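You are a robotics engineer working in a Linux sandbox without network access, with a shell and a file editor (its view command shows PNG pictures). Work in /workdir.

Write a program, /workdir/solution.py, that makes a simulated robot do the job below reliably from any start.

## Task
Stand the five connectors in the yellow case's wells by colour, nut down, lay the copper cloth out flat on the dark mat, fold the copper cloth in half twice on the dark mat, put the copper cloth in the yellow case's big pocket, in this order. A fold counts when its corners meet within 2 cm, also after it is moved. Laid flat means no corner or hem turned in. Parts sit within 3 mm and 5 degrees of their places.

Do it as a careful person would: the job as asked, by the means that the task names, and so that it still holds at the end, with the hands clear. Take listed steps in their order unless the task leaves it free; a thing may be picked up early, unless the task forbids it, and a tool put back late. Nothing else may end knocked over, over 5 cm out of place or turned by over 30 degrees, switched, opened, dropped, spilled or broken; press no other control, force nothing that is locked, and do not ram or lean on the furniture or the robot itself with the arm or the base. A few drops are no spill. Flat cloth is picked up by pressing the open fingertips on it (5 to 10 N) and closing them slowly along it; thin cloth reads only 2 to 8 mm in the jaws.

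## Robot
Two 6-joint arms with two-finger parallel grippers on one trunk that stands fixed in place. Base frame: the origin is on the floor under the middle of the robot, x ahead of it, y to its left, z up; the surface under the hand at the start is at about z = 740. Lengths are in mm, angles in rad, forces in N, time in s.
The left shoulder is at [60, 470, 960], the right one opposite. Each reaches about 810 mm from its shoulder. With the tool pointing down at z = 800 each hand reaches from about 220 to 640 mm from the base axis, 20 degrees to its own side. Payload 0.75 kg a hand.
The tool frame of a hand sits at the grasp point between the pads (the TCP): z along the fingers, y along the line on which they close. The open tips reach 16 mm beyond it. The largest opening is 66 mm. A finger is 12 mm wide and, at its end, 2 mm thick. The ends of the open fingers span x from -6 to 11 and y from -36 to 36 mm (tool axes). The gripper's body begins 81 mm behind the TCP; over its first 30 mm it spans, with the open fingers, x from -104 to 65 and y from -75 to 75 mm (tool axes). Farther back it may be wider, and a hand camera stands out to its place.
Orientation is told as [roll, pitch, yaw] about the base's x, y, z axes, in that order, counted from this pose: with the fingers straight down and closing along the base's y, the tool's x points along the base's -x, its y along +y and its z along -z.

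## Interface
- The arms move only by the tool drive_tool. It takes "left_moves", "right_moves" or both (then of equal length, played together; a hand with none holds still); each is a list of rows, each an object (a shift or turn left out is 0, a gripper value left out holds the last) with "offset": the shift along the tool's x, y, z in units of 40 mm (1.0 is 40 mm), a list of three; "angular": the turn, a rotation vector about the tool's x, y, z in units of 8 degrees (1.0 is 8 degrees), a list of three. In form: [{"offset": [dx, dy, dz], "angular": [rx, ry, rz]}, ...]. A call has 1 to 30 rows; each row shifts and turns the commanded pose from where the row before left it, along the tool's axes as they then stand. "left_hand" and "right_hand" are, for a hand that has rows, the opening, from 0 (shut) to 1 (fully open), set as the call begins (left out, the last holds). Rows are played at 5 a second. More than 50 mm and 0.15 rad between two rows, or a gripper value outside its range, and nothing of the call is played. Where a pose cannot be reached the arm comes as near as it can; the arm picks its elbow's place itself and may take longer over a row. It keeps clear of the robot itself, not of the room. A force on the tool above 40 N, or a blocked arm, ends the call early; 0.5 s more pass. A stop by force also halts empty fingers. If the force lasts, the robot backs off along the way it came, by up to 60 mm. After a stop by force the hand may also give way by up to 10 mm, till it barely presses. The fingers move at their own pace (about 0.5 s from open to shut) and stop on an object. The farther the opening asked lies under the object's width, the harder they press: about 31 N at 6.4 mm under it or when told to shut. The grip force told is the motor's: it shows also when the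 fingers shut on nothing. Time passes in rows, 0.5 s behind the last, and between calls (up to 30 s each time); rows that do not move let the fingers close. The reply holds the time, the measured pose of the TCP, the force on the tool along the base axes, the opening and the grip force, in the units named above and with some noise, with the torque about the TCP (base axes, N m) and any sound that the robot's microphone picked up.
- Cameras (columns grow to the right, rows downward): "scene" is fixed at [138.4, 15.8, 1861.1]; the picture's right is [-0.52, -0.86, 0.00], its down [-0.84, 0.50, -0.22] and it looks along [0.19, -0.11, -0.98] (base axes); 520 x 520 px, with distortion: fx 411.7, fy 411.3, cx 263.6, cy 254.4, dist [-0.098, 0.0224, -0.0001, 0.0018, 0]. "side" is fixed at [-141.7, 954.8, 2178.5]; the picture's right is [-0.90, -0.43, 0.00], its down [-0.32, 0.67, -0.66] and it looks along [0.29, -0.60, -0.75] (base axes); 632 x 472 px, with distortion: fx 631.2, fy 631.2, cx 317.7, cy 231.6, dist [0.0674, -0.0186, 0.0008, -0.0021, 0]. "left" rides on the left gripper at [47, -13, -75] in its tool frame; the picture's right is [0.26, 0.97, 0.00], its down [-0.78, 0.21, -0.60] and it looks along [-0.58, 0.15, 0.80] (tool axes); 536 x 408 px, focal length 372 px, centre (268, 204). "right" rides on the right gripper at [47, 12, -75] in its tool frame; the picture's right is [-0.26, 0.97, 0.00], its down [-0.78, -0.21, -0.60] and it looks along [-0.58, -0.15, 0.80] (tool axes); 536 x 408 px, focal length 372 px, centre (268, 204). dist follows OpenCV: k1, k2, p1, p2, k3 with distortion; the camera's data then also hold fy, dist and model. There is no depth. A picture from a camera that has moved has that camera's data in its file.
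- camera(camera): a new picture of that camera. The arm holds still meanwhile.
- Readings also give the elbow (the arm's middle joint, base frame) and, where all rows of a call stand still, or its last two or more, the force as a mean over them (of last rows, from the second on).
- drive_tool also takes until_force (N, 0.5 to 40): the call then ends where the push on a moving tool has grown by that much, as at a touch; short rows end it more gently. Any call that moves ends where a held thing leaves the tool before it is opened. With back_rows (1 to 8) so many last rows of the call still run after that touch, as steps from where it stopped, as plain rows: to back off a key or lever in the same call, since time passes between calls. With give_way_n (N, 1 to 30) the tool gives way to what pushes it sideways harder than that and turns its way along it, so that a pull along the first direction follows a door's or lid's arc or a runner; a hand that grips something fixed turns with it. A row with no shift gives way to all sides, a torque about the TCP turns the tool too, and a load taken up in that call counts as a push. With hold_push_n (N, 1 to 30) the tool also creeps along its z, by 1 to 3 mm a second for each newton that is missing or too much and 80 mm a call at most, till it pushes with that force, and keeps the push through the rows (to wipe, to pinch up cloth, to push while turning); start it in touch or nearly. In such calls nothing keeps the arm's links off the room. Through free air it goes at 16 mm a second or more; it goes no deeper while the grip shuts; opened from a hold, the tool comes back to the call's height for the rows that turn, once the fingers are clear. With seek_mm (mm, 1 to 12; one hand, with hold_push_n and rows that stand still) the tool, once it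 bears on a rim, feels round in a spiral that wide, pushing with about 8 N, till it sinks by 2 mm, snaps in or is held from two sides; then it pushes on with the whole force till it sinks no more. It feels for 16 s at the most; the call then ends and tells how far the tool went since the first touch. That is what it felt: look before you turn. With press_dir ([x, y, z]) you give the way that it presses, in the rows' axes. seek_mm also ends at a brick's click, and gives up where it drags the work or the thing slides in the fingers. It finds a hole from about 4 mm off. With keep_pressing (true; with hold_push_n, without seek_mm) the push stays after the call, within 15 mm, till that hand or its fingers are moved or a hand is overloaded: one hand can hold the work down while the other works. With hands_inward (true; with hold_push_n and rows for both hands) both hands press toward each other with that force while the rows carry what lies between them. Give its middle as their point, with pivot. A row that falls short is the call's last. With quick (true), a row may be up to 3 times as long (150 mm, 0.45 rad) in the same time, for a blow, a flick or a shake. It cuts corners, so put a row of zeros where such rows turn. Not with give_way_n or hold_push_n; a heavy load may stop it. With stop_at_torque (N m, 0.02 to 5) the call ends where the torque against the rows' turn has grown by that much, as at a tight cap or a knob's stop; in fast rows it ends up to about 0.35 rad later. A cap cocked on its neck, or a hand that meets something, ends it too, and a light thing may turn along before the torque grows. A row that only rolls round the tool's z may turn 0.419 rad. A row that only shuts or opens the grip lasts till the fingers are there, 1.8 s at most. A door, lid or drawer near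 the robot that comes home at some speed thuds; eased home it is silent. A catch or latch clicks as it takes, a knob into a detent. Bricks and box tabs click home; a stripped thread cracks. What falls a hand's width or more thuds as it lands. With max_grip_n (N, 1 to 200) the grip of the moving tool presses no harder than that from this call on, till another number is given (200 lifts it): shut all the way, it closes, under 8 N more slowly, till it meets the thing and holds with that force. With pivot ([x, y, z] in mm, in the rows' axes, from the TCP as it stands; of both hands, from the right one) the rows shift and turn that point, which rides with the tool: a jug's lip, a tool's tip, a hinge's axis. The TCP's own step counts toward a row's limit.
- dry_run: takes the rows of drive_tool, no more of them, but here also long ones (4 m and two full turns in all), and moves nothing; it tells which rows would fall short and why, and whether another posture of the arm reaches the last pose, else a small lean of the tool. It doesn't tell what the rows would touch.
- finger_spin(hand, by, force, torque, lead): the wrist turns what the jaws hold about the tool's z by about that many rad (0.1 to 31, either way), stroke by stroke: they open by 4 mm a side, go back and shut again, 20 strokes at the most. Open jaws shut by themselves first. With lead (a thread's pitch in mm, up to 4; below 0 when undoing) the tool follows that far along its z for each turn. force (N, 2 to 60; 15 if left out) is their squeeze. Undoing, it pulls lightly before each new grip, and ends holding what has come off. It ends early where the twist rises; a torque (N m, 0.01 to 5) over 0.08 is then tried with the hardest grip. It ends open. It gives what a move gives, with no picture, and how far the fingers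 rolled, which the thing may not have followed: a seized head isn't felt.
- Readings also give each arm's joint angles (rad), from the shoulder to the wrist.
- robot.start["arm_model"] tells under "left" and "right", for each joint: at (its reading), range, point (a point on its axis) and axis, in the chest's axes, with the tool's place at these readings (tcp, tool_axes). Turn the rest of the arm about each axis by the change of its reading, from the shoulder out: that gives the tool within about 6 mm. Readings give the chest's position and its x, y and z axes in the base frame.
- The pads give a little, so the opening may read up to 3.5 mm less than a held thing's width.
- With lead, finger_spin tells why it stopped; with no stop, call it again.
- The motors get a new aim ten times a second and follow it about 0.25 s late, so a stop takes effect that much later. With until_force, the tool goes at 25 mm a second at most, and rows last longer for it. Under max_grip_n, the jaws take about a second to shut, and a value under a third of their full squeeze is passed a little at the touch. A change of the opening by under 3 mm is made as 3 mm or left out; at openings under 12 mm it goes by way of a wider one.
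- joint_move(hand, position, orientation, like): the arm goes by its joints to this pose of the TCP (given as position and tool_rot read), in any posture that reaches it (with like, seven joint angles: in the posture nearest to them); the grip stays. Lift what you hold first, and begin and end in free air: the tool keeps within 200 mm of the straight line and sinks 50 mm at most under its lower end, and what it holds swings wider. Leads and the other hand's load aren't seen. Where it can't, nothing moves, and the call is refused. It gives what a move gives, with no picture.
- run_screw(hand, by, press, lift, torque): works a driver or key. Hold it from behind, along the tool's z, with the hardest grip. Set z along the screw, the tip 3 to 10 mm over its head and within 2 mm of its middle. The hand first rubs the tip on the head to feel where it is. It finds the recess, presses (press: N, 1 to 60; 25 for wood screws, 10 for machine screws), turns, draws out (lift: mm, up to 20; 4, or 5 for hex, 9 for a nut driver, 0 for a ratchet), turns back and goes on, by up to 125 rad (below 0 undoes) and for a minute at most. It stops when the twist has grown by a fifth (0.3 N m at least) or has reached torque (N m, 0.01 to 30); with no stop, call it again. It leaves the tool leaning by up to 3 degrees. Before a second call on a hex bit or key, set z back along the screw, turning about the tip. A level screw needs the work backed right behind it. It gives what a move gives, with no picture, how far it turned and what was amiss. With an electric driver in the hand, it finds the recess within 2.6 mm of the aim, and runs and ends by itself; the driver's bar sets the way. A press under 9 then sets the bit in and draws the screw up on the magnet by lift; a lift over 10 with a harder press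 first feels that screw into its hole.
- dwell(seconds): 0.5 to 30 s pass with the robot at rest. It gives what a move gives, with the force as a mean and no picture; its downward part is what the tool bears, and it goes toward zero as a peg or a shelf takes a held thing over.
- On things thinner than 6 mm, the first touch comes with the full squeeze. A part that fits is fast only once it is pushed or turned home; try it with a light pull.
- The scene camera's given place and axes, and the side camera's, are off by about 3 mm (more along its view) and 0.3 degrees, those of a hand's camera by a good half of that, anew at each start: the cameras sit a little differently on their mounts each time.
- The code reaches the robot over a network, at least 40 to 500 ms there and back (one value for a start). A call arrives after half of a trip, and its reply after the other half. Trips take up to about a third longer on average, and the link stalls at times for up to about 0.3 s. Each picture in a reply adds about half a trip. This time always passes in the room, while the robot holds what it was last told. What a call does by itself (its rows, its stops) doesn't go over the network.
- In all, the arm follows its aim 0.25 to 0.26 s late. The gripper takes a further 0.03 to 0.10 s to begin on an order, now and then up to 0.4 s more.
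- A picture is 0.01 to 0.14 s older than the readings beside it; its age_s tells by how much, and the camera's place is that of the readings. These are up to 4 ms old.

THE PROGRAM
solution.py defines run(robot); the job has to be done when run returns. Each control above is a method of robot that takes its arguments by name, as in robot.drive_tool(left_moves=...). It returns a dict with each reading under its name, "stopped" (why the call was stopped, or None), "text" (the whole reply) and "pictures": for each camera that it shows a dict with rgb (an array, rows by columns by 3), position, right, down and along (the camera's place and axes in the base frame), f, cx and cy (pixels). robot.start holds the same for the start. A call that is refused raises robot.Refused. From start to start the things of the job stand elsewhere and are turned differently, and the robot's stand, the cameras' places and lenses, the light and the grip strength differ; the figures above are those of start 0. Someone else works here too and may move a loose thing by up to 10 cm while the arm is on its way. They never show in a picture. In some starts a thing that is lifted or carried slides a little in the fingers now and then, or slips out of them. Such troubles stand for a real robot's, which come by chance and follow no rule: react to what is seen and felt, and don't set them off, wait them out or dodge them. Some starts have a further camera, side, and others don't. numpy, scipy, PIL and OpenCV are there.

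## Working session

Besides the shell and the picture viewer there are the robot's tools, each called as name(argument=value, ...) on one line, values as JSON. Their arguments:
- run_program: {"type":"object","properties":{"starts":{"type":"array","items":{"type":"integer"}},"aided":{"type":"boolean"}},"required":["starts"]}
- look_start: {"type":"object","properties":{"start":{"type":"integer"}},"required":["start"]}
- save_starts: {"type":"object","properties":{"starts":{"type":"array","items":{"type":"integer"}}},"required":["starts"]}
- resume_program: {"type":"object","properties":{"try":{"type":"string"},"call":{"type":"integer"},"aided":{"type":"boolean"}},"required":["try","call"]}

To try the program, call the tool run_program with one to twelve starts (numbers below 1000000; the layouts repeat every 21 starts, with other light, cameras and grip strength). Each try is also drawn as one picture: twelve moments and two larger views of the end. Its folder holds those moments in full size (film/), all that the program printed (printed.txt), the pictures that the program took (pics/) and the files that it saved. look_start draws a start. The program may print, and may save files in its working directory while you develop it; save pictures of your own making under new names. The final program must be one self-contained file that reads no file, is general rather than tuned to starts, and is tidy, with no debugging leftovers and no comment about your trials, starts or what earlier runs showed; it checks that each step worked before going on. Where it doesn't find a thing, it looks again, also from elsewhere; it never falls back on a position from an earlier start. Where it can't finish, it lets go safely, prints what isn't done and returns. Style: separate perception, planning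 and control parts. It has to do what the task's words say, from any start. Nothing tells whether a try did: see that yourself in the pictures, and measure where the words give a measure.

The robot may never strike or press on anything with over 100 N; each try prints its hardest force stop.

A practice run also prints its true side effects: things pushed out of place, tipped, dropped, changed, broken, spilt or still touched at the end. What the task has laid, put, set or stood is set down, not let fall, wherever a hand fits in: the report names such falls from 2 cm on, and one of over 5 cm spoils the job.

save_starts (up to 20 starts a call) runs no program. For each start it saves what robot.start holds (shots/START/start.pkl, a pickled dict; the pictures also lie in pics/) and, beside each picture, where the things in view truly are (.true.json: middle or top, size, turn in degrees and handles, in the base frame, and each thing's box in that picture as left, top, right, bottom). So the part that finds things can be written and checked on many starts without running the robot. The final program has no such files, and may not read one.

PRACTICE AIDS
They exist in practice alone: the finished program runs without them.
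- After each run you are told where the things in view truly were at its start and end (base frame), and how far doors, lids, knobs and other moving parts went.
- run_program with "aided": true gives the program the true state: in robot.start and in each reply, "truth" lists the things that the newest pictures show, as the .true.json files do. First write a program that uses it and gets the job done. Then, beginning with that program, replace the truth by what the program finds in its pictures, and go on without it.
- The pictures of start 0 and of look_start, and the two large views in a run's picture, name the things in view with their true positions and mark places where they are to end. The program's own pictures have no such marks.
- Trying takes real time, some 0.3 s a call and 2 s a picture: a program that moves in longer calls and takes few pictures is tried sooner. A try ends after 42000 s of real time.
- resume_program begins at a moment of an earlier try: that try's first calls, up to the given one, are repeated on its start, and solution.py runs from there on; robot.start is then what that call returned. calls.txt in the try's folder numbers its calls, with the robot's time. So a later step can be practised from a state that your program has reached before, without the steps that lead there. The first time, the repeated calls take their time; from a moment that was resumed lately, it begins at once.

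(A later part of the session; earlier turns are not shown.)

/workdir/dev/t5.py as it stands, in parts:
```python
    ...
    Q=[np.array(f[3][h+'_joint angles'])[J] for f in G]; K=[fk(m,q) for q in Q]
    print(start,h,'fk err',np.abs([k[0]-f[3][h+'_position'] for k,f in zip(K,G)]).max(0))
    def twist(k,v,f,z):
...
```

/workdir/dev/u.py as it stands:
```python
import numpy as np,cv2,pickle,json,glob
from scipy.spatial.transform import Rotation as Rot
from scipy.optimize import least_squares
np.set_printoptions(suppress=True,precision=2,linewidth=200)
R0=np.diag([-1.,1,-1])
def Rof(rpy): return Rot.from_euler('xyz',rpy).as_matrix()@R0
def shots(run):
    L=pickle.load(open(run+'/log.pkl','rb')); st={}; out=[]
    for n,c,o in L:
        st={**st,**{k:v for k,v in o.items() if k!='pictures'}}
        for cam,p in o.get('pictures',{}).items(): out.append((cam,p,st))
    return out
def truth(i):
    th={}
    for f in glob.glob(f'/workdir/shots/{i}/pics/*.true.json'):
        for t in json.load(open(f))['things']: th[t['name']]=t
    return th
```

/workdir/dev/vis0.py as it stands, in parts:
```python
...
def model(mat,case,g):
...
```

```bash
mkdir -p /workdir/src; cd /workdir/src; df -h /workdir | tail -1; cat > 10_geometry.py <<'E'
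"""Packs a range test kit: five connectors into their wells, then the copper cloth,
spread out and folded twice on the mat, into the big pocket.

Parts: geometry, perception, planning, control, and the job that ties them together.
Lengths are in mm, angles in rad. A pose is [x, y, z, yaw, lean_x, lean_y]: the place of
the TCP, the heading of the hand, and the way and angle by which the fingers lean.
"""
import itertools

import cv2
import numpy as np
from scipy import ndimage
from scipy.optimize import least_squares
from scipy.spatial.transform import Rotation

# ======================================================================================
# Geometry
# ======================================================================================

HANDS = ("left", "right")
UP = np.array([0.0, 0.0, 1.0])
FINGERS_DOWN = np.diag([-1.0, 1.0, -1.0])
TIP = 16.0
FULL_GAP = 66.0
DEG = np.pi / 180

TABLE_Z = 740.0
MAT_Z = 742.0
MAT_HALF = 205.0
CASE_HALF = np.array([145.0, 113.0])
CASE_RIM_Z = 774.0
POCKET_MIDDLE = np.array([30.5, 0.0])
POCKET_HALF = np.array([111.5, 110.0])
POCKET_Z = 744.0
RING_Z = 772.7
RING_OUTER = 17.5
RING_INNER = 12.3
WELLS = {"green": (-113.1, -87.05), "white": (-113.1, -43.95), "blue": (-113.1, 3.1),
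         "orange": (-113.1, 44.15), "red": (-113.1, 85.15)}
SQUARE = np.array([[-1.0, -1.0], [1.0, -1.0], [1.0, 1.0], [-1.0, 1.0]])


def norm(v):
    return np.linalg.norm(v, axis=-1)


def unit(v):
    v = np.asarray(v, float)
    return v / np.maximum(norm(v), 1e-9)[..., None]


def wrap(angle, period=2 * np.pi):
    return (angle + period / 2) % period - period / 2


def heading(v):
    return np.arctan2(v[1], v[0])


def way(angle):
    return np.array([np.cos(angle), np.sin(angle)])


def left_of(v):
    return np.stack([-v[..., 1], v[..., 0]], -1)


def at_height(xy, z):
    xy = np.asarray(xy, float)[..., :2]
    return np.concatenate([xy, np.broadcast_to(z, xy.shape[:-1])[..., None]], -1)


def placed(place, points):
    """Points of a thing that stands at place = [x, y, yaw], in the base frame."""
    c, s = way(place[2])
    out = np.array(points, float)
    out[..., :2] = out[..., :2] @ np.array([[c, s], [-s, c]]) + place[:2]
    return out


def unplaced(place, points):
    c, s = way(place[2])
    return (np.asarray(points, float)[..., :2] - place[:2]) @ np.array([[c, -s], [s, c]])


def turn(rotvec):
    return cv2.Rodrigues(np.asarray(rotvec, float))[0]


def rotvec_of(matrix):
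    return Rotation.from_matrix(matrix).as_rotvec()


def frame(rotation, origin):
    out = np.eye(4)
    out[:3, :3], out[:3, 3] = rotation, origin
    return out


def twist(x):
    return frame(turn(x[:3]), x[3:6])


def moved(transform, points):
    return np.asarray(points, float) @ transform[:3, :3].T + transform[:3, 3]


def pose(xy, z, yaw=0.0, lean=(0.0, 0.0)):
    return np.array([xy[0], xy[1], z, yaw, lean[0], lean[1]], float)


def raised(p, dz):
    return p + np.array([0, 0, dz, 0, 0, 0])


def frame_of(p):
    return frame(turn([p[5], -p[4], 0.0]) @ turn(p[3] * UP) @ FINGERS_DOWN, p[:3])


def pose_of(transform, near_yaw):
    fingers = transform[:3, 2]
    lean = unit(fingers[:2]) * np.arccos(np.clip(-fingers[2], -1, 1))
    upright = turn([-lean[1], lean[0], 0.0]) @ transform[:3, :3]
    yaw = near_yaw + wrap(heading(-upright[:2, 0]) - near_yaw)
    return pose(transform[:2, 3], transform[2, 3], yaw, lean)


def by_tips(p):
    """The pose that puts the fingertips, not the TCP, at the place of p."""
    return np.r_[p[:3] - TIP * frame_of(p)[:3, 2], p[3:]]


class Arm:
    """Kinematics of one arm, and the errors by which it differs from its readings.

    errors: six joint offsets, a shift of the shoulder, a twist of the camera on its mount.
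    """

    JOINTS = [0, 1, 3, 4, 5, 6]
    ERROR_SPREAD = np.array([0.03, 0.02, 0.02, 0.06, 0.04, 0.06, 8, 8, 6,
                             0.004, 0.004, 0.004, 2, 2, 2])

    def __init__(self, model, chest):
        def pick(key):
            return np.array(model[key], float)[self.JOINTS]

        self.zero, self.limits = pick("at"), pick("range")
        self.axes, self.points = unit(pick("axis")), pick("point") + chest
        axes = Rotation.from_matrix(np.array(model["tool_axes"]).T).as_matrix()
        self.tool = frame(axes, np.array(model["tcp"]) + chest)
        self.shoulder = self.points[1]
        self.hand_length = norm(self.points[4] - self.tool[:3, 3])
        self.span = norm(self.points[2] - self.points[1]) + norm(self.points[4] - self.points[2])
        self.errors = np.zeros(15)

    def chain(self, q):
        """Tool frame at the joint angles q, and the joints' axes and points there."""
        rotation, shift = np.eye(3), np.zeros(3)
        axes, points = np.empty((6, 3)), np.empty((6, 3))
        for j in range(6):
            axes[j], points[j] = rotation @ self.axes[j], rotation @ self.points[j] + shift
            rotation = rotation @ turn(self.axes[j] * (q[j] - self.zero[j]))
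            shift = points[j] - rotation @ self.points[j]
        return frame(rotation, shift) @ self.tool, axes, points

    def correction(self, q, errors=None):
        """Takes a frame on the hand from where it is read to where it truly is."""
        errors = self.errors if errors is None else errors
        out = self.chain(q + errors[:6])[0] @ np.linalg.inv(self.chain(q)[0])
        out[:3, 3] += errors[6:9]
        return out

    def true_camera(self, q, read_frame, errors=None):
        errors = self.errors if errors is None else errors
        return self.correction(q, errors) @ read_frame @ twist(errors[9:])

    def bearing(self, xy):
        return heading(np.asarray(xy)[:2] - self.shoulder[:2])

    def joints_for(self, p, margin=0.06):
        """Joint readings at which the tool truly has the pose p; None if out of reach."""
        goal = frame_of(p)
        goal[:3, 3] -= self.errors[6:9]
        wrist = goal[:3, 3] - self.hand_length * goal[:3, 2]
        if norm(wrist - self.shoulder) > self.span - 40 * margin - 1:
            return None
        bearing = self.bearing(wrist)
        q = np.array([bearing * self.axes[0, 2], 0.1, 1.7, 0.0, 1.2,
                      wrap(bearing - p[3]) * -self.axes[0, 2] * -self.axes[0, 2]])
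        q[5] *= np.sign(self.axes[5] @ self.tool[:3, 2])
        for _ in range(40):
            now, axes, points = self.chain(q)
            miss = np.r_[(goal[:3, 3] - now[:3, 3]) / 300, rotvec_of(goal[:3, :3] @ now[:3, :3].T)]
            if norm(miss) < 2e-4:
                q = q - self.errors[:6]
                inside = (q > self.limits[:, 0] + margin) & (q < self.limits[:, 1] - margin)
                return q if inside.all() and q[4] > 0.12 else None
            jacobian = np.vstack([np.cross(axes, now[:3, 3] - points).T / 300, axes.T])
            step = np.linalg.solve(jacobian.T @ jacobian + 1e-5 * np.eye(6), jacobian.T @ miss)
            q = q + step * min(1.0, 0.5 / np.abs(step).max())
        return None
E
sed -i 's/wrap(bearing - p\[3\]) \* -self.axes\[0, 2\] \* -self.axes\[0, 2\]\])/wrap(bearing - p[3]) * np.sign(self.axes[5] @ self.tool[:3, 2])])/; /q\[5\] \*= np.sign/d' 10_geometry.py
cat > 20_vision.py <<'E'


# ======================================================================================
# Perception: pictures, colours and the landmarks (mat and case)
# ======================================================================================

SLATE, WOOD, YELLOW, RED, ORANGE, BLUE, GREEN, COPPER, WHITE, DARK, UNSEEN = range(11)
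CHROMA = np.array([(-0.10, -0.10), (0.27, 0.42), (0.26, 1.45), (1.30, 0.05), (0.80, 0.95),
                   (-0.70, -0.70), (-0.95, 0.55), (0.50, 0.48)], np.float32)
COLOUR = {"green": GREEN, "white": WHITE, "blue": BLUE, "orange": ORANGE, "red": RED}


def any_of(*labels):
    return sum(1 << k for k in labels)


class View:
    """A picture with its camera. tone is the colour cast and the mat's brightness in it."""

    def __init__(self, picture, tone=None):
        self.rgb = picture["rgb"].astype(np.float32)
        self.focal = np.array([picture["f"], picture.get("fy", picture["f"])])
        self.centre = np.array([picture["cx"], picture["cy"]]) - 0.5
        self.lens = np.array(picture.get("dist", np.zeros(5)), float)
        axes = np.array([picture["right"], picture["down"], picture["along"]]).T
        self.read_frame = frame(Rotation.from_matrix(axes).as_matrix(), picture["position"])
        self.frame = self.read_frame
        self.joints = self.tool = None
        self.set_tone((0.0, 0.0, 65.0) if tone is None else tone)

    def set_tone(self, tone):
        self.tone = tone
        logs = np.log(cv2.GaussianBlur(self.rgb, (0, 0), 0.7) + 4)
        self.chroma = logs[..., :2] - logs[..., 1:] - np.float32(tone[:2])
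        self.light = (np.exp(logs.max(-1)) - 4) / np.float32(tone[2])
        a, b = self.chroma[..., 0], self.chroma[..., 1]
        labels = np.argmin([(a - p) ** 2 + (b - q) ** 2 for p, q in CHROMA], 0).astype(np.uint8)
        labels[(labels == SLATE) & (self.light > 1.6)] = WHITE
        labels[self.light < 0.56] = DARK
        self.labels = labels

    @property
    def eye(self):
        return self.frame[:3, 3]

    def project(self, points, camera=None):
        camera = self.frame if camera is None else camera
        local = (np.asarray(points, float) - camera[:3, 3]) @ camera[:3, :3]
        flat = np.clip(local[..., :2] / np.maximum(local[..., 2:], 1e-3), -3, 3)
        if self.lens.any():
            k1, k2, p1, p2, k3 = self.lens
            x, y = flat[..., 0], flat[..., 1]
            r = np.minimum(x * x + y * y, 1.2)
            gain = 1 + r * (k1 + r * (k2 + r * k3))
            flat = np.stack([x * gain + 2 * p1 * x * y + p2 * (r + 2 * x * x),
                             y * gain + 2 * p2 * x * y + p1 * (r + 2 * y * y)], -1)
        return flat * self.focal + self.centre

    def rays(self, pixels):
        flat = (np.asarray(pixels, float) - self.centre) / self.focal
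        if self.lens.any():
            flat = cv2.undistortPoints(flat.reshape(-1, 1, 2), np.eye(3), self.lens).reshape(flat.shape)
        return at_height(flat, 1.0) @ self.frame[:3, :3].T

    def on_plane(self, pixels, z):
        rays = self.rays(pixels)
        return self.eye + rays * ((z - self.eye[2]) / np.minimum(rays[..., 2:], -1e-3))

    def pick(self, image, pixels, outside):
        """Values of an image of this view at the nearest pixels."""
        rows, columns = image.shape[:2]
        x, y = np.rint(pixels[..., 0]).astype(int), np.rint(pixels[..., 1]).astype(int)
        values = image[np.clip(y, 0, rows - 1), np.clip(x, 0, columns - 1)]
        values[(x < 0) | (x >= columns) | (y < 0) | (y >= rows)] = outside
        return values

    def shows(self, pixels, label_sets):
        return (label_sets >> self.pick(self.labels, pixels, UNSEEN)) & 1 > 0

    def sample(self, image, pixels):
        return cv2.remap(image, pixels.astype(np.float32), None, cv2.INTER_LINEAR,
                         borderMode=cv2.BORDER_REPLICATE)

    def tone_on(self, mat):
        """Colour cast and brightness as the mat shows them; None if too little of it shows."""
        grid = np.mgrid[-170:171:10, -170:171:10].reshape(2, -1).T
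        pixels = self.project(at_height(placed(mat, grid), MAT_Z))
        pixels = pixels[self.shows(pixels, any_of(SLATE))]
        if len(pixels) < 150:
            return None
        cast = np.median(self.pick(self.chroma, pixels, 0), 0) - CHROMA[SLATE] + self.tone[:2]
        return (*cast, np.percentile(self.pick(self.light, pixels, 0), 65) * self.tone[2])


class Outline:
    """Points on level edges, with their outward way and the colours on either side."""

    def __init__(self, points, outward, inside, outside, rim):
        self.points, self.outward = points, outward
        self.inside, self.outside, self.rim = inside, outside, rim

    @staticmethod
    def of(points, outward, inside, outside, rim=False):
        n = len(points)
        return Outline(points, at_height(outward, 0.0), np.full(n, inside), np.full(n, outside),
                       np.full(n, rim))

    @staticmethod
    def box(half, z, count, *sides):
        along = np.linspace(0.04, 0.96, count)[:, None]
        corners = SQUARE * half
        ends = list(zip(corners, np.roll(corners, -1, 0)))
        points = np.vstack([a + along * (b - a) for a, b in ends])
        outward = np.repeat([-left_of(unit(b - a)) for a, b in ends], count, 0)
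        return Outline.of(at_height(points, z), outward, *sides)

    @staticmethod
    def circle(middle, radius, z, count, *sides):
        outward = way(np.arange(count) * 2 * np.pi / count).T
        return Outline.of(at_height(np.array(middle) + radius * outward, z), outward, *sides)

    def parts(self):
        return self.points, self.outward, self.inside, self.outside, self.rim

    def __add__(self, other):
        return Outline(*(np.concatenate(pair) for pair in zip(self.parts(), other.parts())))

    def __getitem__(self, which):
        return Outline(*(part[which] for part in self.parts()))

    def at(self, place):
        return Outline(placed(place, self.points), placed(np.r_[0, 0, place[2]], self.outward),
                       *self.parts()[2:])

    def usable(self, view):
        """False where a rim's own wall shows behind it, or a point lies behind the camera."""
        to_eye = view.eye - self.points
        facing = (to_eye * self.outward).sum(1) > -5
        return ~(self.rim & facing) & (to_eye @ view.frame[:3, 2] < -20)

    def in_view(self, view, camera=None):
        """Pixels of the points, and the outward normals in the picture."""
        pixels = view.project(self.points, camera)
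        along = view.project(self.points + np.cross(UP, self.outward), camera) - pixels
        outward = view.project(self.points + self.outward, camera) - pixels
        normals = left_of(unit(along))
        return pixels, normals * np.sign((normals * outward).sum(1))[:, None]

    def find(self, view, reach, camera=None):
        """Searches across each edge. Gives which were found, their pixels and their normals."""
        pixels, normals = self.in_view(view, camera)
        steps = np.arange(-reach - 3, reach + 3.01, 0.5)
        line = pixels[:, None] + steps[None, :, None] * normals[:, None]
        colours = view.sample(view.rgb, line)
        slope = np.pad(norm(colours[:, 2:] - colours[:, :-2]), ((0, 0), (1, 1)))
        fits = np.pad(view.shows(line, self.inside[:, None])[:, :-10]
                      & view.shows(line, self.outside[:, None])[:, 10:], ((0, 0), (5, 5)))
        nearest = steps[np.where(fits, np.abs(steps), np.inf).argmin(1)]
        peak = np.where(fits & (np.abs(steps - nearest[:, None]) < 4), slope, -1).argmax(1)
        window = np.clip(peak, 3, len(steps) - 4)[:, None] + np.arange(-3, 4)
        weights = np.take_along_axis(slope, window, 1)
        weights = np.maximum(weights - 0.3 * weights[:, 3:4], 0) + 1e-9
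        shift = (weights * steps[window]).sum(1) / weights.sum(1)
        return fits.any(1) & self.usable(view), pixels + shift[:, None] * normals, normals


def case_outline():
    outline = Outline.box(CASE_HALF, CASE_RIM_Z, 30, any_of(YELLOW), any_of(WOOD, SLATE), True)
    for name, middle in WELLS.items():
        ring, foam = any_of(COLOUR[name]), any_of(SLATE, DARK)
        outline += Outline.circle(middle, RING_OUTER, RING_Z, 20, ring, foam)
        outline += Outline.circle(middle, RING_INNER, RING_Z, 12, foam, ring)
    return outline


MAT_OUTLINE = Outline.box(MAT_HALF, MAT_Z, 40, any_of(SLATE), any_of(WOOD))
CASE_OUTLINE = case_outline()


def fit_outline(view, model, start, spread, reaches):
    """Fits x so that model(x) = (outline, camera frame) lies on the picture's edges.

    Gives x and the matches (which points, their pixels, their normals), or None.
    """
    x = np.array(start, float)
    for reach in reaches:
        outline, camera = model(x)
        found, pixels, normals = outline.find(view, reach, camera)
        if found.sum() < 15:
            return None
        slack = reach / 5

        def misses(y):
            outline, camera = model(y)
            off = view.project(outline.points[found], camera) - pixels[found]
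            return np.r_[(off * normals[found]).sum(1), (y - start) / spread * slack]

        x = least_squares(misses, x, loss="cauchy", f_scale=slack, x_scale=spread, max_nfev=15).x
    return x, (found, pixels[found], normals[found])


def best_camera_turn(view, outline, reach):
    """The turn of the camera, within reach, under which most of the outline finds its colours."""
    outline = outline[outline.usable(view)]
    pixels, normals = outline.in_view(view)
    rays = [view.rays(pixels + side * 5 * normals) for side in (-1, 1)]
    tilts = np.arange(-reach, reach + 1e-6, 0.9 * DEG)
    best, best_score = np.zeros(3), -np.inf
    for rotvec in itertools.product(tilts, tilts, np.linspace(-reach, reach, 5) * 0.6):
        camera = view.frame @ frame(turn(rotvec), np.zeros(3))
        inner, outer = (view.project(view.eye + 100 * r, camera) for r in rays)
        score = (view.shows(inner, outline.inside) & view.shows(outer, outline.outside)).sum()
        if score - 40 * norm(rotvec) > best_score:
            best, best_score = np.array(rotvec), score - 40 * norm(rotvec)
    return best


def match_landmarks(view, outline, doubt):
    """Finds the landmarks' edges in a picture whose camera is known to within doubt (rad)."""
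    start = np.r_[best_camera_turn(view, outline, doubt), 0, 0, 0]
    spread = np.array([0.05, 0.05, 0.05, 10, 10, 10])
    fit = fit_outline(view, lambda x: (outline, view.frame @ twist(x)), start, spread,
                      (20, 10, 5, 3))
    return fit and fit[1]


class Plan:
    """A grid of square cells on the table, for maps seen from above."""

    def __init__(self, low, high, cell):
        self.low, self.cell = np.array(low, float), cell
        xs, ys = (np.arange(a, b, cell) for a, b in zip(low, high))
        self.xy = np.stack(np.meshgrid(xs, ys), -1)
        self.shape = self.xy.shape[:2]

    def to_cells(self, xy):
        return (np.asarray(xy, float)[..., :2] - self.low) / self.cell

    def to_xy(self, cells):
        return np.asarray(cells, float) * self.cell + self.low

    def labels(self, view, z):
        return view.pick(view.labels, view.project(at_height(self.xy, z)), UNSEEN)


BENCH = Plan((100, -850), (900, 750), 5.0)


def best_place(layers, yaws):
    """Where a pattern fits the bench best. Each layer is (map, points, weight)."""
    best, best_score, radius = None, -np.inf, 70
    for yaw in yaws:
        score = np.zeros(BENCH.shape, np.float32)
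        for image, points, weight in layers:
            cells = np.rint(placed(np.r_[0, 0, yaw], points) / BENCH.cell).astype(int) + radius
            kernel = np.zeros((2 * radius + 1,) * 2, np.float32)
            np.add.at(kernel, (cells[:, 1], cells[:, 0]), weight / len(points))
            score += cv2.filter2D(image.astype(np.float32), -1, kernel, borderType=cv2.BORDER_CONSTANT)
        if score.max() > best_score:
            best, best_score = np.r_[BENCH.xy.reshape(-1, 2)[score.argmax()], yaw], score.max()
    return best, best_score


def filled_box(half, middle=(0, 0)):
    return np.mgrid[-half[0]:half[0]:5, -half[1]:half[1]:5].reshape(2, -1).T + 2.5 + middle


def refine_place(view, outline, place, reaches=(6, 4, 2.5)):
    fit = fit_outline(view, lambda x: (outline.at(x), view.frame), place,
                      np.array([20, 20, 0.1]), reaches)
    return fit and fit[0]


def find_mat(view):
    labels = BENCH.labels(view, MAT_Z)
    border = Outline.box(MAT_HALF + 8, MAT_Z, 80, 0, 0).points[:, :2]
    inner = filled_box((MAT_HALF, MAT_HALF))
    place, score = best_place([(labels == SLATE, inner, 1.0), (labels == WOOD, inner, -3.0),
                               (labels == WOOD, border, 1.0)], np.arange(-45, 45, 3) * DEG)
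    return refine_place(view, MAT_OUTLINE, place) if score > 0.8 else None


def find_case(view):
    labels = BENCH.labels(view, RING_Z)
    layers = [(labels == YELLOW, filled_box(POCKET_HALF, POCKET_MIDDLE), 1.0),
              (labels == WOOD, filled_box(CASE_HALF), -2.0),
              (labels == YELLOW, filled_box((25, 105), (-113, 0)), -0.5)]
    for name, middle in WELLS.items():
        ring = Outline.circle(middle, 15, 0, 16, 0, 0).points[:, :2]
        layers.append((labels == COLOUR[name], ring, 0.15))
    place, score = best_place(layers, np.arange(-180, 180, 6) * DEG)
    return refine_place(view, CASE_OUTLINE, place) if score > 0.5 else None


class Survey:
    """Fits the arms' errors, the scene camera's and the landmarks' places to all pictures."""

    def __init__(self, arms, mat, case):
        self.arms, self.mat, self.case = arms, mat, case
        self.scene_twist = np.zeros(6)
        self.records = []

    def outline(self, mat=None, case=None):
        return (MAT_OUTLINE.at(self.mat if mat is None else mat)
                + CASE_OUTLINE.at(self.case if case is None else case))

    def add(self, camera, view, doubt):
        matches = match_landmarks(view, self.outline(), doubt)
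        if matches:
            self.records.append((camera, view, matches))
        return bool(matches)

    def solve(self):
        spread = np.r_[Arm.ERROR_SPREAD, Arm.ERROR_SPREAD, 0.005, 0.005, 0.005, 3, 3, 6,
                       [300, 300, 1] * 2]
        prior = np.r_[np.zeros(36), self.mat, self.case]
        now = np.r_[self.arms["left"].errors, self.arms["right"].errors, self.scene_twist,
                    self.mat, self.case]
        own = {"left": np.arange(15), "right": np.arange(15, 30), "scene": np.arange(30, 36)}

        def misses(record, x):
            camera, view, (found, pixels, normals) = record
            if camera == "scene":
                where = view.read_frame @ twist(x[own[camera]])
            else:
                where = self.arms[camera].true_camera(view.joints, view.read_frame, x[own[camera]])
            points = np.vstack([placed(x[36:39], MAT_OUTLINE.points), placed(x[39:], CASE_OUTLINE.points)])
            return ((view.project(points[found], where) - pixels) * normals).sum(1)

        for slack in (8.0, 3.0, 1.0, 1.0):
            normal, gradient = np.eye(42), (now - prior) / spread
            for record in self.records:
                miss = misses(record, now)
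                free = np.r_[own[record[0]], 36:42]
                jacobian = np.zeros((len(miss), 42))
                for k in free:
                    jacobian[:, k] = (misses(record, now + 1e-4 * spread * np.eye(42)[k]) - miss) / 1e-4
                weights = 0.2 / (1 + (miss / slack) ** 2)
                normal += jacobian.T @ (weights[:, None] * jacobian)
                gradient += jacobian.T @ (weights * miss)
            now = now - spread * np.linalg.solve(normal, gradient)
        self.arms["left"].errors, self.arms["right"].errors = now[:15], now[15:30]
        self.scene_twist, self.mat, self.case = now[30:36], now[36:39], now[39:]
        return [float(np.median(np.abs(misses(record, now)))) for record in self.records]
E
cat > ../dev/t6.py <<'E'
exec(open('/workdir/src/10_geometry.py').read()+open('/workdir/src/20_vision.py').read())
from u import truth,pickle
import time
for i in range(21):
    s=pickle.load(open(f'../shots/{i}/start.pkl','rb')); t=truth(i); v=View(s['pictures']['scene']); t0=time.time()
    m=find_mat(v); c=find_case(v)
    print(i,m is not None and m-np.r_[t['dark mat']['top'][:2],0],c is not None and c-np.r_[t['yellow case']['centre'][:2],0],np.array(v.tone_on(m)),round(time.time()-t0,1),end=' ')
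    for h in HANDS:
        a=Arm(s['arm_model'][h],np.array(s['chest position'])); q=np.array(s[h+'_joint angles'])[a.JOINTS]
        print(np.abs(a.joints_for(pose_of(a.chain(q)[0],0),0.02)-q).max().round(3),end=' ')
    print()
E
cd ../dev; python3 t6.py
```

```text
/dev/vda        252G  1.6G   80G   2% /
0 [1.56 0.37 0.01] [4.   1.96 0.02] [ 0.   -0.   60.79] 3.5 0.0 0.0 
1 [-8.43  0.56 -0.  ] [-8.15  2.82  0.01] [ 0.01  0.   68.71] 3.5 0.001 0.0 
2 [ 3.02 -0.13  0.  ] [4.03 0.18 0.01] [-0.04 -0.02 63.56] 3.5 0.0 0.0 
3 [ 1.51  3.95 -0.  ] False [-0.09 -0.06 63.68] 2.2 0.0 0.0 
4 [-3.94  2.35  0.  ] [-3.03  5.22  0.01] [ 0.02  0.03 57.55] 2.4 0.0 0.0 
5 [-1.32  0.92  0.  ] [-1.42  0.53  0.  ] [-0.01 -0.02 69.81] 2.5 0.0 0.0 
6 [ 1.  -2.7 -0. ] [ 0.73 -3.27  0.  ] [-0.01 -0.   65.96] 2.5 0.0 0.0 
7 [-1.66  5.71 -0.  ] [-3.45  6.03  0.  ] [ 0.09  0.08 57.94] 2.5 0.0 0.0 
8 [ 2.34 -7.48  0.  ] [ 2.36 -6.12  0.01] [ 0.02 -0.   62.83] 2.2 0.0 0.0 
9 [ 8.14  2.41 -0.  ] [8.31 1.72 0.  ] [-0.02  0.01 65.86] 3.6 0.0 0.0 
10 [5.49 4.79 0.  ] [6.72 5.75 0.01] [ 0.02  0.03 74.25] 2.2 0.0 0.0 
11 [ 6.82 -2.34 -0.  ] [ 5.39 -3.17 -0.01] [-0.   -0.   72.89] 3.0 0.0 0.0 
12 [ 1.51 -2.59 -0.  ] [ 0.73 -1.27  0.  ] [ 0.02  0.03 51.05] 2.9 0.0 0.0 
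13 [2.37 1.36 0.  ] False [ 0.    0.03 60.75] 2.1 0.0 0.0 
14 [-4.7   8.78 -0.  ] [-6.41 11.94  0.01] [-0.01  0.01 62.15] 2.2 0.0 0.0 
15 [ 1.39 -4.14 -0.  ] [ 0.33 -1.17  0.  ] [ 0.04  0.04 60.81] 2.4 0.0 0.0 
16 [-0.49 -9.93  0.  ] [ 1.01 -8.33  0.  ] [ 0.02  0.03 64.94] 2.6 0.0 0.0 
17 [-8.73  0.66 -0.  ] [-9.22  2.21  0.01] [ 0.03  0.04 56.88] 2.7 0.0 0.0 
18 [ 4.35  1.79 -0.01] [ 2.01  2.59 -0.  ] [-0.    0.02 61.83] 2.5 0.001 0.0 
19 [-5.49  3.24 -0.01] [-7.23  6.16  0.01] [ 0.02  0.01 61.95] 2.2 0.001 0.0 
20 [ 2.11 -4.88  0.  ] [ 1.87 -1.65  0.02] [ 0.01  0.01 62.62] 2.2 0.0 0.0 
```

```bash
cd /workdir/src; sed -i 's/(0.26, 1.45)/(0.24, 1.25)/' 20_vision.py; cat > 50_control.py <<'E'


# ======================================================================================
# Control: the robot's calls, in true poses
# ======================================================================================

class Setback(Exception):
    """A step did not work out; the job looks again and decides how to go on."""


class Rig:
    """Moves the hands and takes pictures, with the arms' errors taken out."""

    MAX_ROWS = 30

    def __init__(self, robot):
        self.robot = robot
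        self.readings = {key: value for key, value in robot.start.items() if key != "pictures"}
        chest = np.array(self.readings["chest position"])
        self.arms = {hand: Arm(self.readings["arm_model"][hand], chest) for hand in HANDS}
        self.aims = {hand: self.read_frame(hand) for hand in HANDS}
        self.tones = {}
        self.scene_twist = np.zeros(6)

    def call(self, control, **arguments):
        reply = getattr(self.robot, control)(**arguments)
        self.readings.update({key: value for key, value in reply.items() if key != "pictures"})
        return reply

    def joints(self, hand):
        return np.array(self.readings[hand + "_joint angles"])[Arm.JOINTS]

    def read_frame(self, hand):
        rotation = Rotation.from_euler("xyz", self.readings[hand + "_tool_rot"]).as_matrix()
        return frame(rotation @ FINGERS_DOWN, self.readings[hand + "_position"])

    def tool(self, hand):
        return self.arms[hand].correction(self.joints(hand)) @ self.read_frame(hand)

    def pose(self, hand):
        tool = self.tool(hand)
        return pose_of(tool, self.arms[hand].bearing(tool[:3, 3]) - self.joints(hand)[5] * self.arms[hand].roll_sign)

    def gap(self, hand):
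        return self.readings[hand + "_finger_gap"]

    def force(self, hand):
        return np.array(self.readings[hand + "_wrist_force"])

    def look(self, camera):
        view = View(self.call("camera", camera=camera)["pictures"][camera], self.tones.get(camera))
        if camera in HANDS:
            view.joints, view.tool, view.gap = self.joints(camera), self.tool(camera), self.gap(camera)
            view.frame = self.arms[camera].true_camera(view.joints, view.read_frame)
        else:
            view.frame = view.read_frame @ twist(self.scene_twist)
        return view

    def rows(self, hand, poses, start):
        """Rows that lead from the read frame start through the true poses."""
        arm, q, rows = self.arms[hand], self.joints(hand), []
        for p in poses:
            solved = arm.joints_for(p, 0.0)
            q = q if solved is None else solved
            goal = np.linalg.inv(arm.correction(q)) @ frame_of(p)
            step = np.linalg.inv(start) @ goal
            shift, rotvec = step[:3, 3], rotvec_of(step[:3, :3])
            shift = shift * min(1.0, 49 / max(norm(shift), 1e-9))
            rotvec = rotvec * min(1.0, 0.148 / max(norm(rotvec), 1e-9))
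            rows.append(np.r_[rotvec, shift])
            start = start @ twist(rows[-1])
        return rows

    def drive(self, rows, gaps=None, **options):
        """Plays rows (hand: list of twists in the tool's axes). Gives why it stopped, or None."""
        count = len(next(iter(rows.values())))
        for first in range(0, count, self.MAX_ROWS):
            part = {hand: steps[first:first + self.MAX_ROWS] for hand, steps in rows.items()}
            arguments = {hand + "_moves": [{"offset": (s[3:] / 40).tolist(), "angular": (s[:3] / (8 * DEG)).tolist()}
                                           for s in steps] for hand, steps in part.items()}
            if first == 0:
                arguments.update({hand + "_hand": float(gap / FULL_GAP) for hand, gap in (gaps or {}).items()})
            stopped = self.call("drive_tool", **arguments, **options)["stopped"]
            for hand, steps in part.items():
                for step in steps:
                    self.aims[hand] = self.aims[hand] @ twist(step)
                lag = np.linalg.inv(self.aims[hand]) @ self.read_frame(hand)
                lag = np.r_[rotvec_of(lag[:3, :3]), lag[:3, 3]]
                lost = stopped or "hold_push_n" in options or norm(lag[3:]) > 25
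                self.aims[hand] = self.aims[hand] @ twist(lag * (1.0 if lost else 0.15))
            if stopped:
                return stopped
        return None

    def glide(self, paths, pace=35.0, gaps=None, rest=0, afresh=False, **options):
        """Leads the hands through their poses (hand: list of poses), pace mm a row.

        afresh: go by the whole way from where the hand is, not from where it was told to be.
        """
        paths = {hand: [self.pose(hand), *path] for hand, path in paths.items()}
        legs = {hand: list(zip(path, path[1:])) for hand, path in paths.items()}
        poses = {hand: [] for hand in paths}
        for leg in zip(*legs.values()):
            count = max(max(norm(b[:3] - a[:3]) / pace, norm(b[3:] - a[3:]) / min(0.125, pace / 150))
                        for a, b in leg)
            count = max(1, int(np.ceil(count - 0.2)))
            for hand, (a, b) in zip(paths, leg):
                poses[hand] += [a + (b - a) * (k + 1) / count for k in range(count)]
        rows = {hand: self.rows(hand, poses[hand], self.read_frame(hand) if afresh else self.aims[hand])
                + [np.zeros(6)] * rest for hand in paths}
        return self.drive(rows, gaps, **options)

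    def settle(self, goals, within=1.5, tries=5):
        """Corrects what the soft joints leave over (hand: pose). Gives the distance left."""
        for attempt in range(tries + 1):
            miss = {hand: norm(self.pose(hand)[:3] - goal[:3]) for hand, goal in goals.items()}
            off = {hand: [goals[hand]] for hand in goals if miss[hand] > within}
            if not off or attempt == tries:
                break
            self.glide(off, pace=15, afresh=True)
        return max(miss.values())

    def still(self, hands, count, gaps=None, **options):
        return self.drive({hand: [np.zeros(6)] * count for hand in hands}, gaps, **options)
E
python3 - <<'E'
s=open('/workdir/src/10_geometry.py').read()
s=s.replace("        self.errors = np.zeros(15)\n","        self.roll_sign = np.sign(self.axes[5] @ self.tool[:3, 2])\n        self.errors = np.zeros(15)\n")
s=s.replace("""0.0, 1.2,
                      wrap(bearing - p[3]) * np.sign(self.axes[5] @ self.tool[:3, 2])])""","""0.0, 1.2,
                      wrap(bearing - p[3]) * self.roll_sign])""")
open('/workdir/src/10_geometry.py','w').write(s)
E
cat > 60_survey.py <<'E'


# ======================================================================================
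# The job
# ======================================================================================

PARK = {"left": pose((170, 690), 1020, 0.6), "right": pose((170, -690), 1020, -0.6)}

# Places from which the hands look at the landmarks: offset, height, yaw, lean (degrees).
SURVEY_VIEWS = {
    "right": [("case", (-170, 0), 1030, 0, (0, 0)), ("case", (-120, 0), 880, 0, (0, 0)),
              ("case", (-100, 60), 900, -55, (0, 0)), ("case", (-60, -20), 960, 10, (-22, 0)),
              ("case", (-110, -70), 900, 65, (0, 0)), ("mat", (-130, -200), 1000, 45, (0, 0)),
              ("mat", (-110, -60), 900, 130, (10, 15)), ("mat", (-60, -70), 940, 55, (12, 16)),
              ("mat", (60, -120), 890, -40, (20, 15))],
    "left": [("mat", (-160, 140), 1030, -40, (0, 0)), ("mat", (-100, 200), 900, 0, (0, 0)),
             ("mat", (60, 170), 870, 5, (22, -12)), ("mat", (-60, 50), 950, -80, (10, -20)),
             ("mat", (-120, -30), 890, -90, (12, -30)), ("mat", (-110, 130), 890, -140, (0, 0)),
             ("mat", (-130, 150), 880, 100, (0, 0))],
}


class Job:
    def __init__(self, robot):
        self.rig = Rig(robot)
        self.mat = self.case = None

    def park(self, *hands):
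        rig = self.rig
        paths = {}
        for hand in hands:
            now = rig.pose(hand)
            paths[hand] = [raised(now, max(0, 930 - now[2])), PARK[hand]]
        rig.glide(paths, pace=45)

    def survey(self):
        """Finds the mat and the case, and measures each arm's errors against them."""
        rig = self.rig
        self.park(*HANDS)
        scene = rig.look("scene")
        self.mat = find_mat(scene)
        rig.tones["scene"] = scene.tone_on(self.mat)
        scene.set_tone(rig.tones["scene"])
        self.case = find_case(scene)
        survey = Survey(rig.arms, self.mat, self.case)
        survey.add("scene", scene, 0.9 * DEG)
        for hand in HANDS:
            for count, (landmark, offset, z, yaw, lean) in enumerate(SURVEY_VIEWS[hand]):
                goal = pose(getattr(survey, landmark)[:2] + offset, z, yaw * DEG, np.array(lean) * DEG)
                if rig.arms[hand].joints_for(goal) is None:
                    print("unreachable", hand, count)
                    continue
                rig.glide({hand: [goal]}, pace=45, rest=1)
                view = rig.look(hand)
                tone = None if hand in rig.tones else view.tone_on(survey.mat)
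                if tone:
                    rig.tones[hand] = tone
                    view.set_tone(tone)
                if survey.add(hand, view, (9 if count == 0 else 2.7) * DEG):
                    print(hand, count, survey.records[-1][2][0].sum(), np.round(survey.solve(), 2))
            self.park(hand)
        self.mat, self.case, rig.scene_twist = survey.mat, survey.case, survey.scene_twist
E
cat > ../dev/harness.py <<'E'


# ---- development harness
import pickle, base64, zlib, traceback
np.set_printoptions(suppress=True, precision=2, linewidth=200)
VIEWS = []; NCALL = [0]; CHECK = {}
_call, _look = Rig.call, Rig.look
def call(self, control, **a):
    r = _call(self, control, **a); NCALL[0] += 1
    if r.get("stopped"): print("  [%d] stopped:" % NCALL[0], r["stopped"])
    snapshot(); return r
def look(self, camera):
    v = _look(self, camera)
    VIEWS.append(dict(call=NCALL[0], camera=camera, frame=v.frame, tool=v.tool, joints=v.joints, tone=v.tone, gap=getattr(v, 'gap', None), truth=self.readings.get("truth"),
                      poses={h: self.pose(h) for h in HANDS}, gaps={h: self.gap(h) for h in HANDS}))
    return v
Rig.call, Rig.look = call, look
JOB = [None]
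def snapshot():
    j = JOB[0]
    if j is None: return
    r = j.rig
    CHECK[NCALL[0]] = pickle.dumps(dict(job={k: v for k, v in j.__dict__.items() if isinstance(v, (np.ndarray, int, float, str, bool, tuple, type(None)))},
        rig={k: v for k, v in r.__dict__.items() if k not in ("robot", "arms", "aims")}, errors={h: r.arms[h].errors for h in HANDS}))
def cloth_truth(j):
    for t in j.rig.readings.get("truth") or []:
        if t["name"] == "copper cloth": return t
def tell(j, tag=""):
    t = cloth_truth(j)
    print("[%d] %s" % (NCALL[0], tag), "t=%.0f" % j.rig.readings["clock"], "gaps", j.rig.gap("left"), j.rig.gap("right"),
          t and (np.array(t["own_corners"]).astype(int).tolist(), t["lies_open"], t["top_z"]))
class _Start:
    def __init__(s, r): s.start = r
def run(robot):
    if STATE:
        st = pickle.loads(zlib.decompress(base64.b64decode(STATE)))
        job = Job(_Start(st["rig"]["readings"])); job.rig.robot = robot
        job.__dict__.update(st["job"]); job.rig.__dict__.update(st["rig"]); NCALL[0] = STATE_CALL
        for h in HANDS: job.rig.arms[h].errors = st["errors"][h]
    else:
        job = Job(robot)
    JOB[0] = job
    try:
        experiment(job)
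    except Exception:
        traceback.print_exc()
        print(traceback.format_exc())
    finally:
        pickle.dump(dict(views=VIEWS, check=CHECK), open("log.pkl", "wb"))
        print("." * 1500)
E
cat > ../dev/build.py <<'E'
import sys,glob,pickle,base64,zlib
# build.py exp.py [run call]
src=''.join(open(f).read() for f in sorted(glob.glob('/workdir/src/*.py')))
if len(sys.argv)>1:
    st='None';c=0
    if len(sys.argv)>2:
        c=int(sys.argv[3]); run=sys.argv[2]
        st=repr(base64.b64encode(zlib.compress(pickle.load(open(f'/workdir/runs/{run}/log.pkl','rb'))['check'][c])).decode())
    src+=open('/workdir/dev/harness.py').read()+f'\nSTATE={st}\nSTATE_CALL={c}\n'+open(sys.argv[1]).read()
compile(src,'solution.py','exec')
open('/workdir/solution.py','w').write(src)
E
cat > ../dev/e1.py <<'E'
def experiment(job):
    job.survey()
    print(job.mat,job.case,job.rig.scene_twist*[57,57,57,1,1,1])
    for h in HANDS: print(h,job.rig.arms[h].errors*np.r_[[57.3]*6,1,1,1,[57.3]*3,1,1,1],job.rig.tones[h])
    job.rig.look('scene'); tell(job)
E
cd ../dev; python3 build.py e1.py
```

```text
(no output)
```

run_program(starts=[0,3], aided=true)

```text
start 0: the program ran to its end; ended at 85 s after 38 calls; force stops 0; side effects: none; picture: runs/005_start0/film.png
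truly, at the start (base frame, mm): red attenuator middle [313.0, -580.0, 768.0], turned -94.0 degrees; orange attenuator middle [222.0, -409.0, 768.0], turned -172.0 degrees; blue attenuator middle [226.0, -301.0, 768.0], turned -99.0 degrees; white finned load middle [253.0, -523.0, 769.0], turned -159.0 degrees; green stub aerial middle [259.0, -344.0, 780.0], turned -52.0 degrees; copper cloth middle [429.0, 304.0, 762.0], its own corners [[524.0, 330.0, 741.0], [429.0, 302.0, 741.0], [327.0, 242.0, 741.0], [506.0, 333.0, 760.0]], 19% lying open; dark mat top [430.0, -30.0, 742.0], turned -90.0 degrees; yellow case's big pocket top [465.0, -375.0, 744.0], turned -90.0 degrees; yellow case middle [435.0, -375.0, 757.0], turned -90.0 degrees; leaflet middle [777.0, 18.0, 873.0], turned -97.0 degrees
truly, at the end (base frame, mm): red attenuator middle [313.0, -580.0, 768.0], turned -94.0 degrees; orange attenuator middle [222.0, -409.0, 768.0], turned -172.0 degrees; blue attenuator middle [226.0, -301.0, 768.0], turned -99.0 degrees; white finned load middle [253.0, -523.0, 769.0], turned -159.0 degrees; green stub aerial middle [259.0, -344.0, 780.0], turned -52.0 degrees; copper cloth middle [429.0, 304.0, 762.0], its own corners [[524.0, 330.0, 741.0], [429.0, 302.0, 741.0], [327.0, 242.0, 741.0], [506.0, 333.0, 760.0]], 19% lying open; dark mat top [430.0, -30.0, 742.0], turned -90.0 degrees; yellow case's big pocket top [465.0, -375.0, 744.0], turned -90.0 degrees
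 0.17 0.34 0.51 0.33 0.37 0.25 0.46 0.13 0.13 0.16 0.16 0.13]
right 5 119 [0.14 0.18 0.33 0.51 0.32 0.38 0.23 0.46 0.12 0.13 0.19 0.18 0.12 0.12]
right 6 47 [0.14 0.18 0.33 0.51 0.32 0.38 0.23 0.46 0.12 0.14 0.2  0.17 0.12 0.13 0.08]
right 7 47 [0.14 0.18 0.33 0.51 0.32 0.38 0.23 0.46 0.12 0.14 0.18 0.17 0.12 0.13 0.1  0.12]
right 8 54 [0.14 0.17 0.34 0.5  0.33 0.37 0.25 0.47 0.12 0.15 0.19 0.17 0.13 0.14 0.09 0.16 0.14]
[431.23 -29.57   0.01] [ 438.39 -374.66    0.01] [-0.01  0.03  0.04 -0.2   0.22 -1.43]
left [-0.55  0.64 -0.1   0.54 -0.37  2.35 -1.19  1.57  7.49 -0.05 -0.06 -0.05 -0.95 -0.45 -3.62] (np.float64(0.01859007030725479), np.float64(-0.01055755466222763), np.float32(71.49644))
right [-0.25 -0.09  0.09  1.67 -0.94  1.5   2.28 -3.85 -0.74 -0.03  0.04  0.04 -0.29 -0.22  2.99] (np.float64(-0.057059191167354584), np.float64(-0.03530540317296982), np.float32(68.02087))
[38]  t=84 gaps 65.9 65.9 ([[524, 330, 741], [429, 302, 741], [327, 242, 741], [506, 333, 760]], 0.19, 797.0)
.........................................................................................................................................................................................................................................................................................................................................................................................................................................................................................................................................................................................................................................................................................................................................................................................................................................................................................................................................................................................................................................................................................................................................................................................................................................................................................................................................................................................................................................................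...................................................................................................

start 3: the program ran to its end; ended at 70 s after 38 calls; force stops 0; side effects: none; picture: runs/005_start3/film.png
truly, at the start (base frame, mm): red attenuator middle [417.0, -635.0, 768.0], turned -1.0 degrees; orange attenuator middle [291.0, -512.0, 768.0], turned -87.0 degrees; blue attenuator middle [296.0, -447.0, 768.0], turned 178.0 degrees; white finned load middle [381.0, -587.0, 769.0], turned -72.0 degrees; green stub aerial middle [304.0, -318.0, 780.0], turned 170.0 degrees; copper cloth middle [471.0, 295.0, 761.0], its own corners [[546.0, 360.0, 749.0], [461.0, 302.0, 741.0], [380.0, 218.0, 741.0], [530.0, 288.0, 752.0]], 17% lying open; dark mat top [480.0, -80.0, 742.0], turned -90.0 degrees; yellow case's big pocket top [515.0, -425.0, 744.0], turned -90.0 degrees; yellow case middle [485.0, -425.0, 757.0], turned -90.0 degrees
truly, at the end (base frame, mm): red attenuator middle [417.0, -635.0, 768.0], turned -1.0 degrees; orange attenuator middle [291.0, -512.0, 768.0], turned -87.0 degrees; blue attenuator middle [296.0, -447.0, 768.0], turned 178.0 degrees; white finned load middle [381.0, -587.0, 769.0], turned -72.0 degrees; green stub aerial middle [304.0, -318.0, 780.0], turned 170.0 degrees; copper cloth middle [471.0, 295.0, 761.0], its own corners [[546.0, 360.0, 749.0], [461.0, 302.0, 741.0], [380.0, 218.0, 741.0], [530.0, 288.0, 752.0]], 17% lying open; dark mat top [480.0, -80.0, 742.0], turned -90.0 degrees; yellow case's big pocket top [515.0, -425.0, 744.0], turned -90.0 degrees; yellow case middle [485.0, -425.0, 757.0], turned -90.0 degrees
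2 0.12 0.14 0.15 0.28 0.3  0.09 0.11 0.18 0.14 0.15 0.19 0.12]
right 5 114 [0.13 0.12 0.14 0.16 0.29 0.3  0.1  0.11 0.17 0.19 0.15 0.21 0.13 0.42]
right 6 47 [0.13 0.11 0.14 0.15 0.3  0.3  0.1  0.11 0.18 0.15 0.17 0.24 0.22 0.54 1.19]
right 7 47 [0.13 0.11 0.13 0.14 0.31 0.3  0.12 0.11 0.18 0.16 0.19 0.29 0.26 0.46 0.62 0.39]
right 8 54 [0.14 0.12 0.14 0.15 0.32 0.3  0.14 0.1  0.19 0.17 0.22 0.25 0.24 0.45 0.65 0.5  0.23]
[483.3  -77.63  -0.  ] [ 487.62 -422.43   -0.  ] [ 0.03 -0.13 -0.12 -0.25 -0.03 -1.53]
left [ 0.29 -0.07 -0.2  -0.54  0.64 -3.79  3.83  2.47  0.93  0.11 -0.11 -0.04 -1.48 -0.19 -0.53] (np.float64(0.028071261942386627), np.float64(0.002233840525150299), np.float32(69.84634))
right [-1.37  0.01 -0.78  4.39 -0.57 -0.57 -5.56 -1.88 -3.2   0.22 -0.1  -0.05 -2.03  1.47  1.44] (np.float64(-0.05503668636083603), np.float64(-0.0413447842001915), np.float32(70.74357))
[38]  t=70 gaps 66.0 66.0 ([[546, 360, 749], [461, 302, 741], [380, 218, 741], [530, 288, 752]], 0.17, 797.0)
.........................................................................................................................................................................................................................................................................................................................................................................................................................................................................................................................................................................................................................................................................................................................................................................................................................................................................................................................................................................................................................................................................................................................................................................................................................................................................................................................................................................................................................................................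...................................................................................................
```

```bash
cd /workdir; ls runs; for r in runs/005*; do grep -v '^\.\.\.' $r/printed.txt; done
```

```text
003_start0
004_start0
004_start3
005_start0
005_start3
left 0 106 [0.15 0.11]
left 1 47 [0.14 0.16 0.2 ]
left 2 33 [0.15 0.13 0.27 0.13]
left 3 142 [0.15 0.16 0.34 0.14 0.18]
left 4 189 [0.18 0.22 0.35 0.16 0.22 0.24]
left 5 51 [0.19 0.2  0.34 0.18 0.24 0.27 0.25]
left 6 28 [0.2  0.19 0.25 0.44 0.23 0.32 0.21 0.41]
right 0 255 [0.17 0.18 0.29 0.51 0.28 0.34 0.21 0.43 0.12]
right 1 218 [0.15 0.18 0.3  0.51 0.32 0.37 0.22 0.45 0.11 0.13]
right 2 169 [0.15 0.18 0.3  0.51 0.32 0.37 0.22 0.45 0.12 0.13 0.13]
right 3 248 [0.15 0.17 0.33 0.51 0.32 0.37 0.25 0.46 0.13 0.14 0.13 0.14]
right 4 225 [0.14 0.17 0.34 0.51 0.33 0.37 0.25 0.46 0.13 0.13 0.16 0.16 0.13]
right 5 119 [0.14 0.18 0.33 0.51 0.32 0.38 0.23 0.46 0.12 0.13 0.19 0.18 0.12 0.12]
right 6 47 [0.14 0.18 0.33 0.51 0.32 0.38 0.23 0.46 0.12 0.14 0.2  0.17 0.12 0.13 0.08]
right 7 47 [0.14 0.18 0.33 0.51 0.32 0.38 0.23 0.46 0.12 0.14 0.18 0.17 0.12 0.13 0.1  0.12]
right 8 54 [0.14 0.17 0.34 0.5  0.33 0.37 0.25 0.47 0.12 0.15 0.19 0.17 0.13 0.14 0.09 0.16 0.14]
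[431.23 -29.57   0.01] [ 438.39 -374.66    0.01] [-0.01  0.03  0.04 -0.2   0.22 -1.43]
left [-0.55  0.64 -0.1   0.54 -0.37  2.35 -1.19  1.57  7.49 -0.05 -0.06 -0.05 -0.95 -0.45 -3.62] (np.float64(0.01859007030725479), np.float64(-0.01055755466222763), np.float32(71.49644))
right [-0.25 -0.09  0.09  1.67 -0.94  1.5   2.28 -3.85 -0.74 -0.03  0.04  0.04 -0.29 -0.22  2.99] (np.float64(-0.057059191167354584), np.float64(-0.03530540317296982), np.float32(68.02087))
[38]  t=84 gaps 65.9 65.9 ([[524, 330, 741], [429, 302, 741], [327, 242, 741], [506, 333, 760]], 0.19, 797.0)
left 0 127 [0.12 0.08]
left 1 46 [0.13 0.1  0.1 ]
left 2 34 [0.13 0.1  0.09 0.1 ]
left 3 154 [0.11 0.1  0.09 0.1  0.23]
left 4 194 [0.12 0.1  0.11 0.13 0.25 0.29]
left 5 44 [0.12 0.14 0.12 0.11 0.26 0.27 0.06]
left 6 29 [0.13 0.12 0.12 0.12 0.26 0.29 0.08 0.11]
right 0 282 [0.12 0.11 0.14 0.15 0.28 0.3  0.08 0.11 0.16]
right 1 213 [0.13 0.11 0.14 0.15 0.29 0.3  0.09 0.12 0.15 0.13]
right 2 161 [0.13 0.11 0.15 0.16 0.29 0.29 0.09 0.12 0.15 0.13 0.13]
right 3 251 [0.12 0.11 0.14 0.15 0.28 0.3  0.09 0.11 0.17 0.14 0.15 0.18]
right 4 222 [0.12 0.12 0.14 0.15 0.28 0.3  0.09 0.11 0.18 0.14 0.15 0.19 0.12]
right 5 114 [0.13 0.12 0.14 0.16 0.29 0.3  0.1  0.11 0.17 0.19 0.15 0.21 0.13 0.42]
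right 6 47 [0.13 0.11 0.14 0.15 0.3  0.3  0.1  0.11 0.18 0.15 0.17 0.24 0.22 0.54 1.19]
right 7 47 [0.13 0.11 0.13 0.14 0.31 0.3  0.12 0.11 0.18 0.16 0.19 0.29 0.26 0.46 0.62 0.39]
right 8 54 [0.14 0.12 0.14 0.15 0.32 0.3  0.14 0.1  0.19 0.17 0.22 0.25 0.24 0.45 0.65 0.5  0.23]
[483.3  -77.63  -0.  ] [ 487.62 -422.43   -0.  ] [ 0.03 -0.13 -0.12 -0.25 -0.03 -1.53]
left [ 0.29 -0.07 -0.2  -0.54  0.64 -3.79  3.83  2.47  0.93  0.11 -0.11 -0.04 -1.48 -0.19 -0.53] (np.float64(0.028071261942386627), np.float64(0.002233840525150299), np.float32(69.84634))
right [-1.37  0.01 -0.78  4.39 -0.57 -0.57 -5.56 -1.88 -3.2   0.22 -0.1  -0.05 -2.03  1.47  1.44] (np.float64(-0.05503668636083603), np.float64(-0.0413447842001915), np.float32(70.74357))
[38]  t=70 gaps 66.0 66.0 ([[546, 360, 749], [461, 302, 741], [380, 218, 741], [530, 288, 752]], 0.17, 797.0)
```

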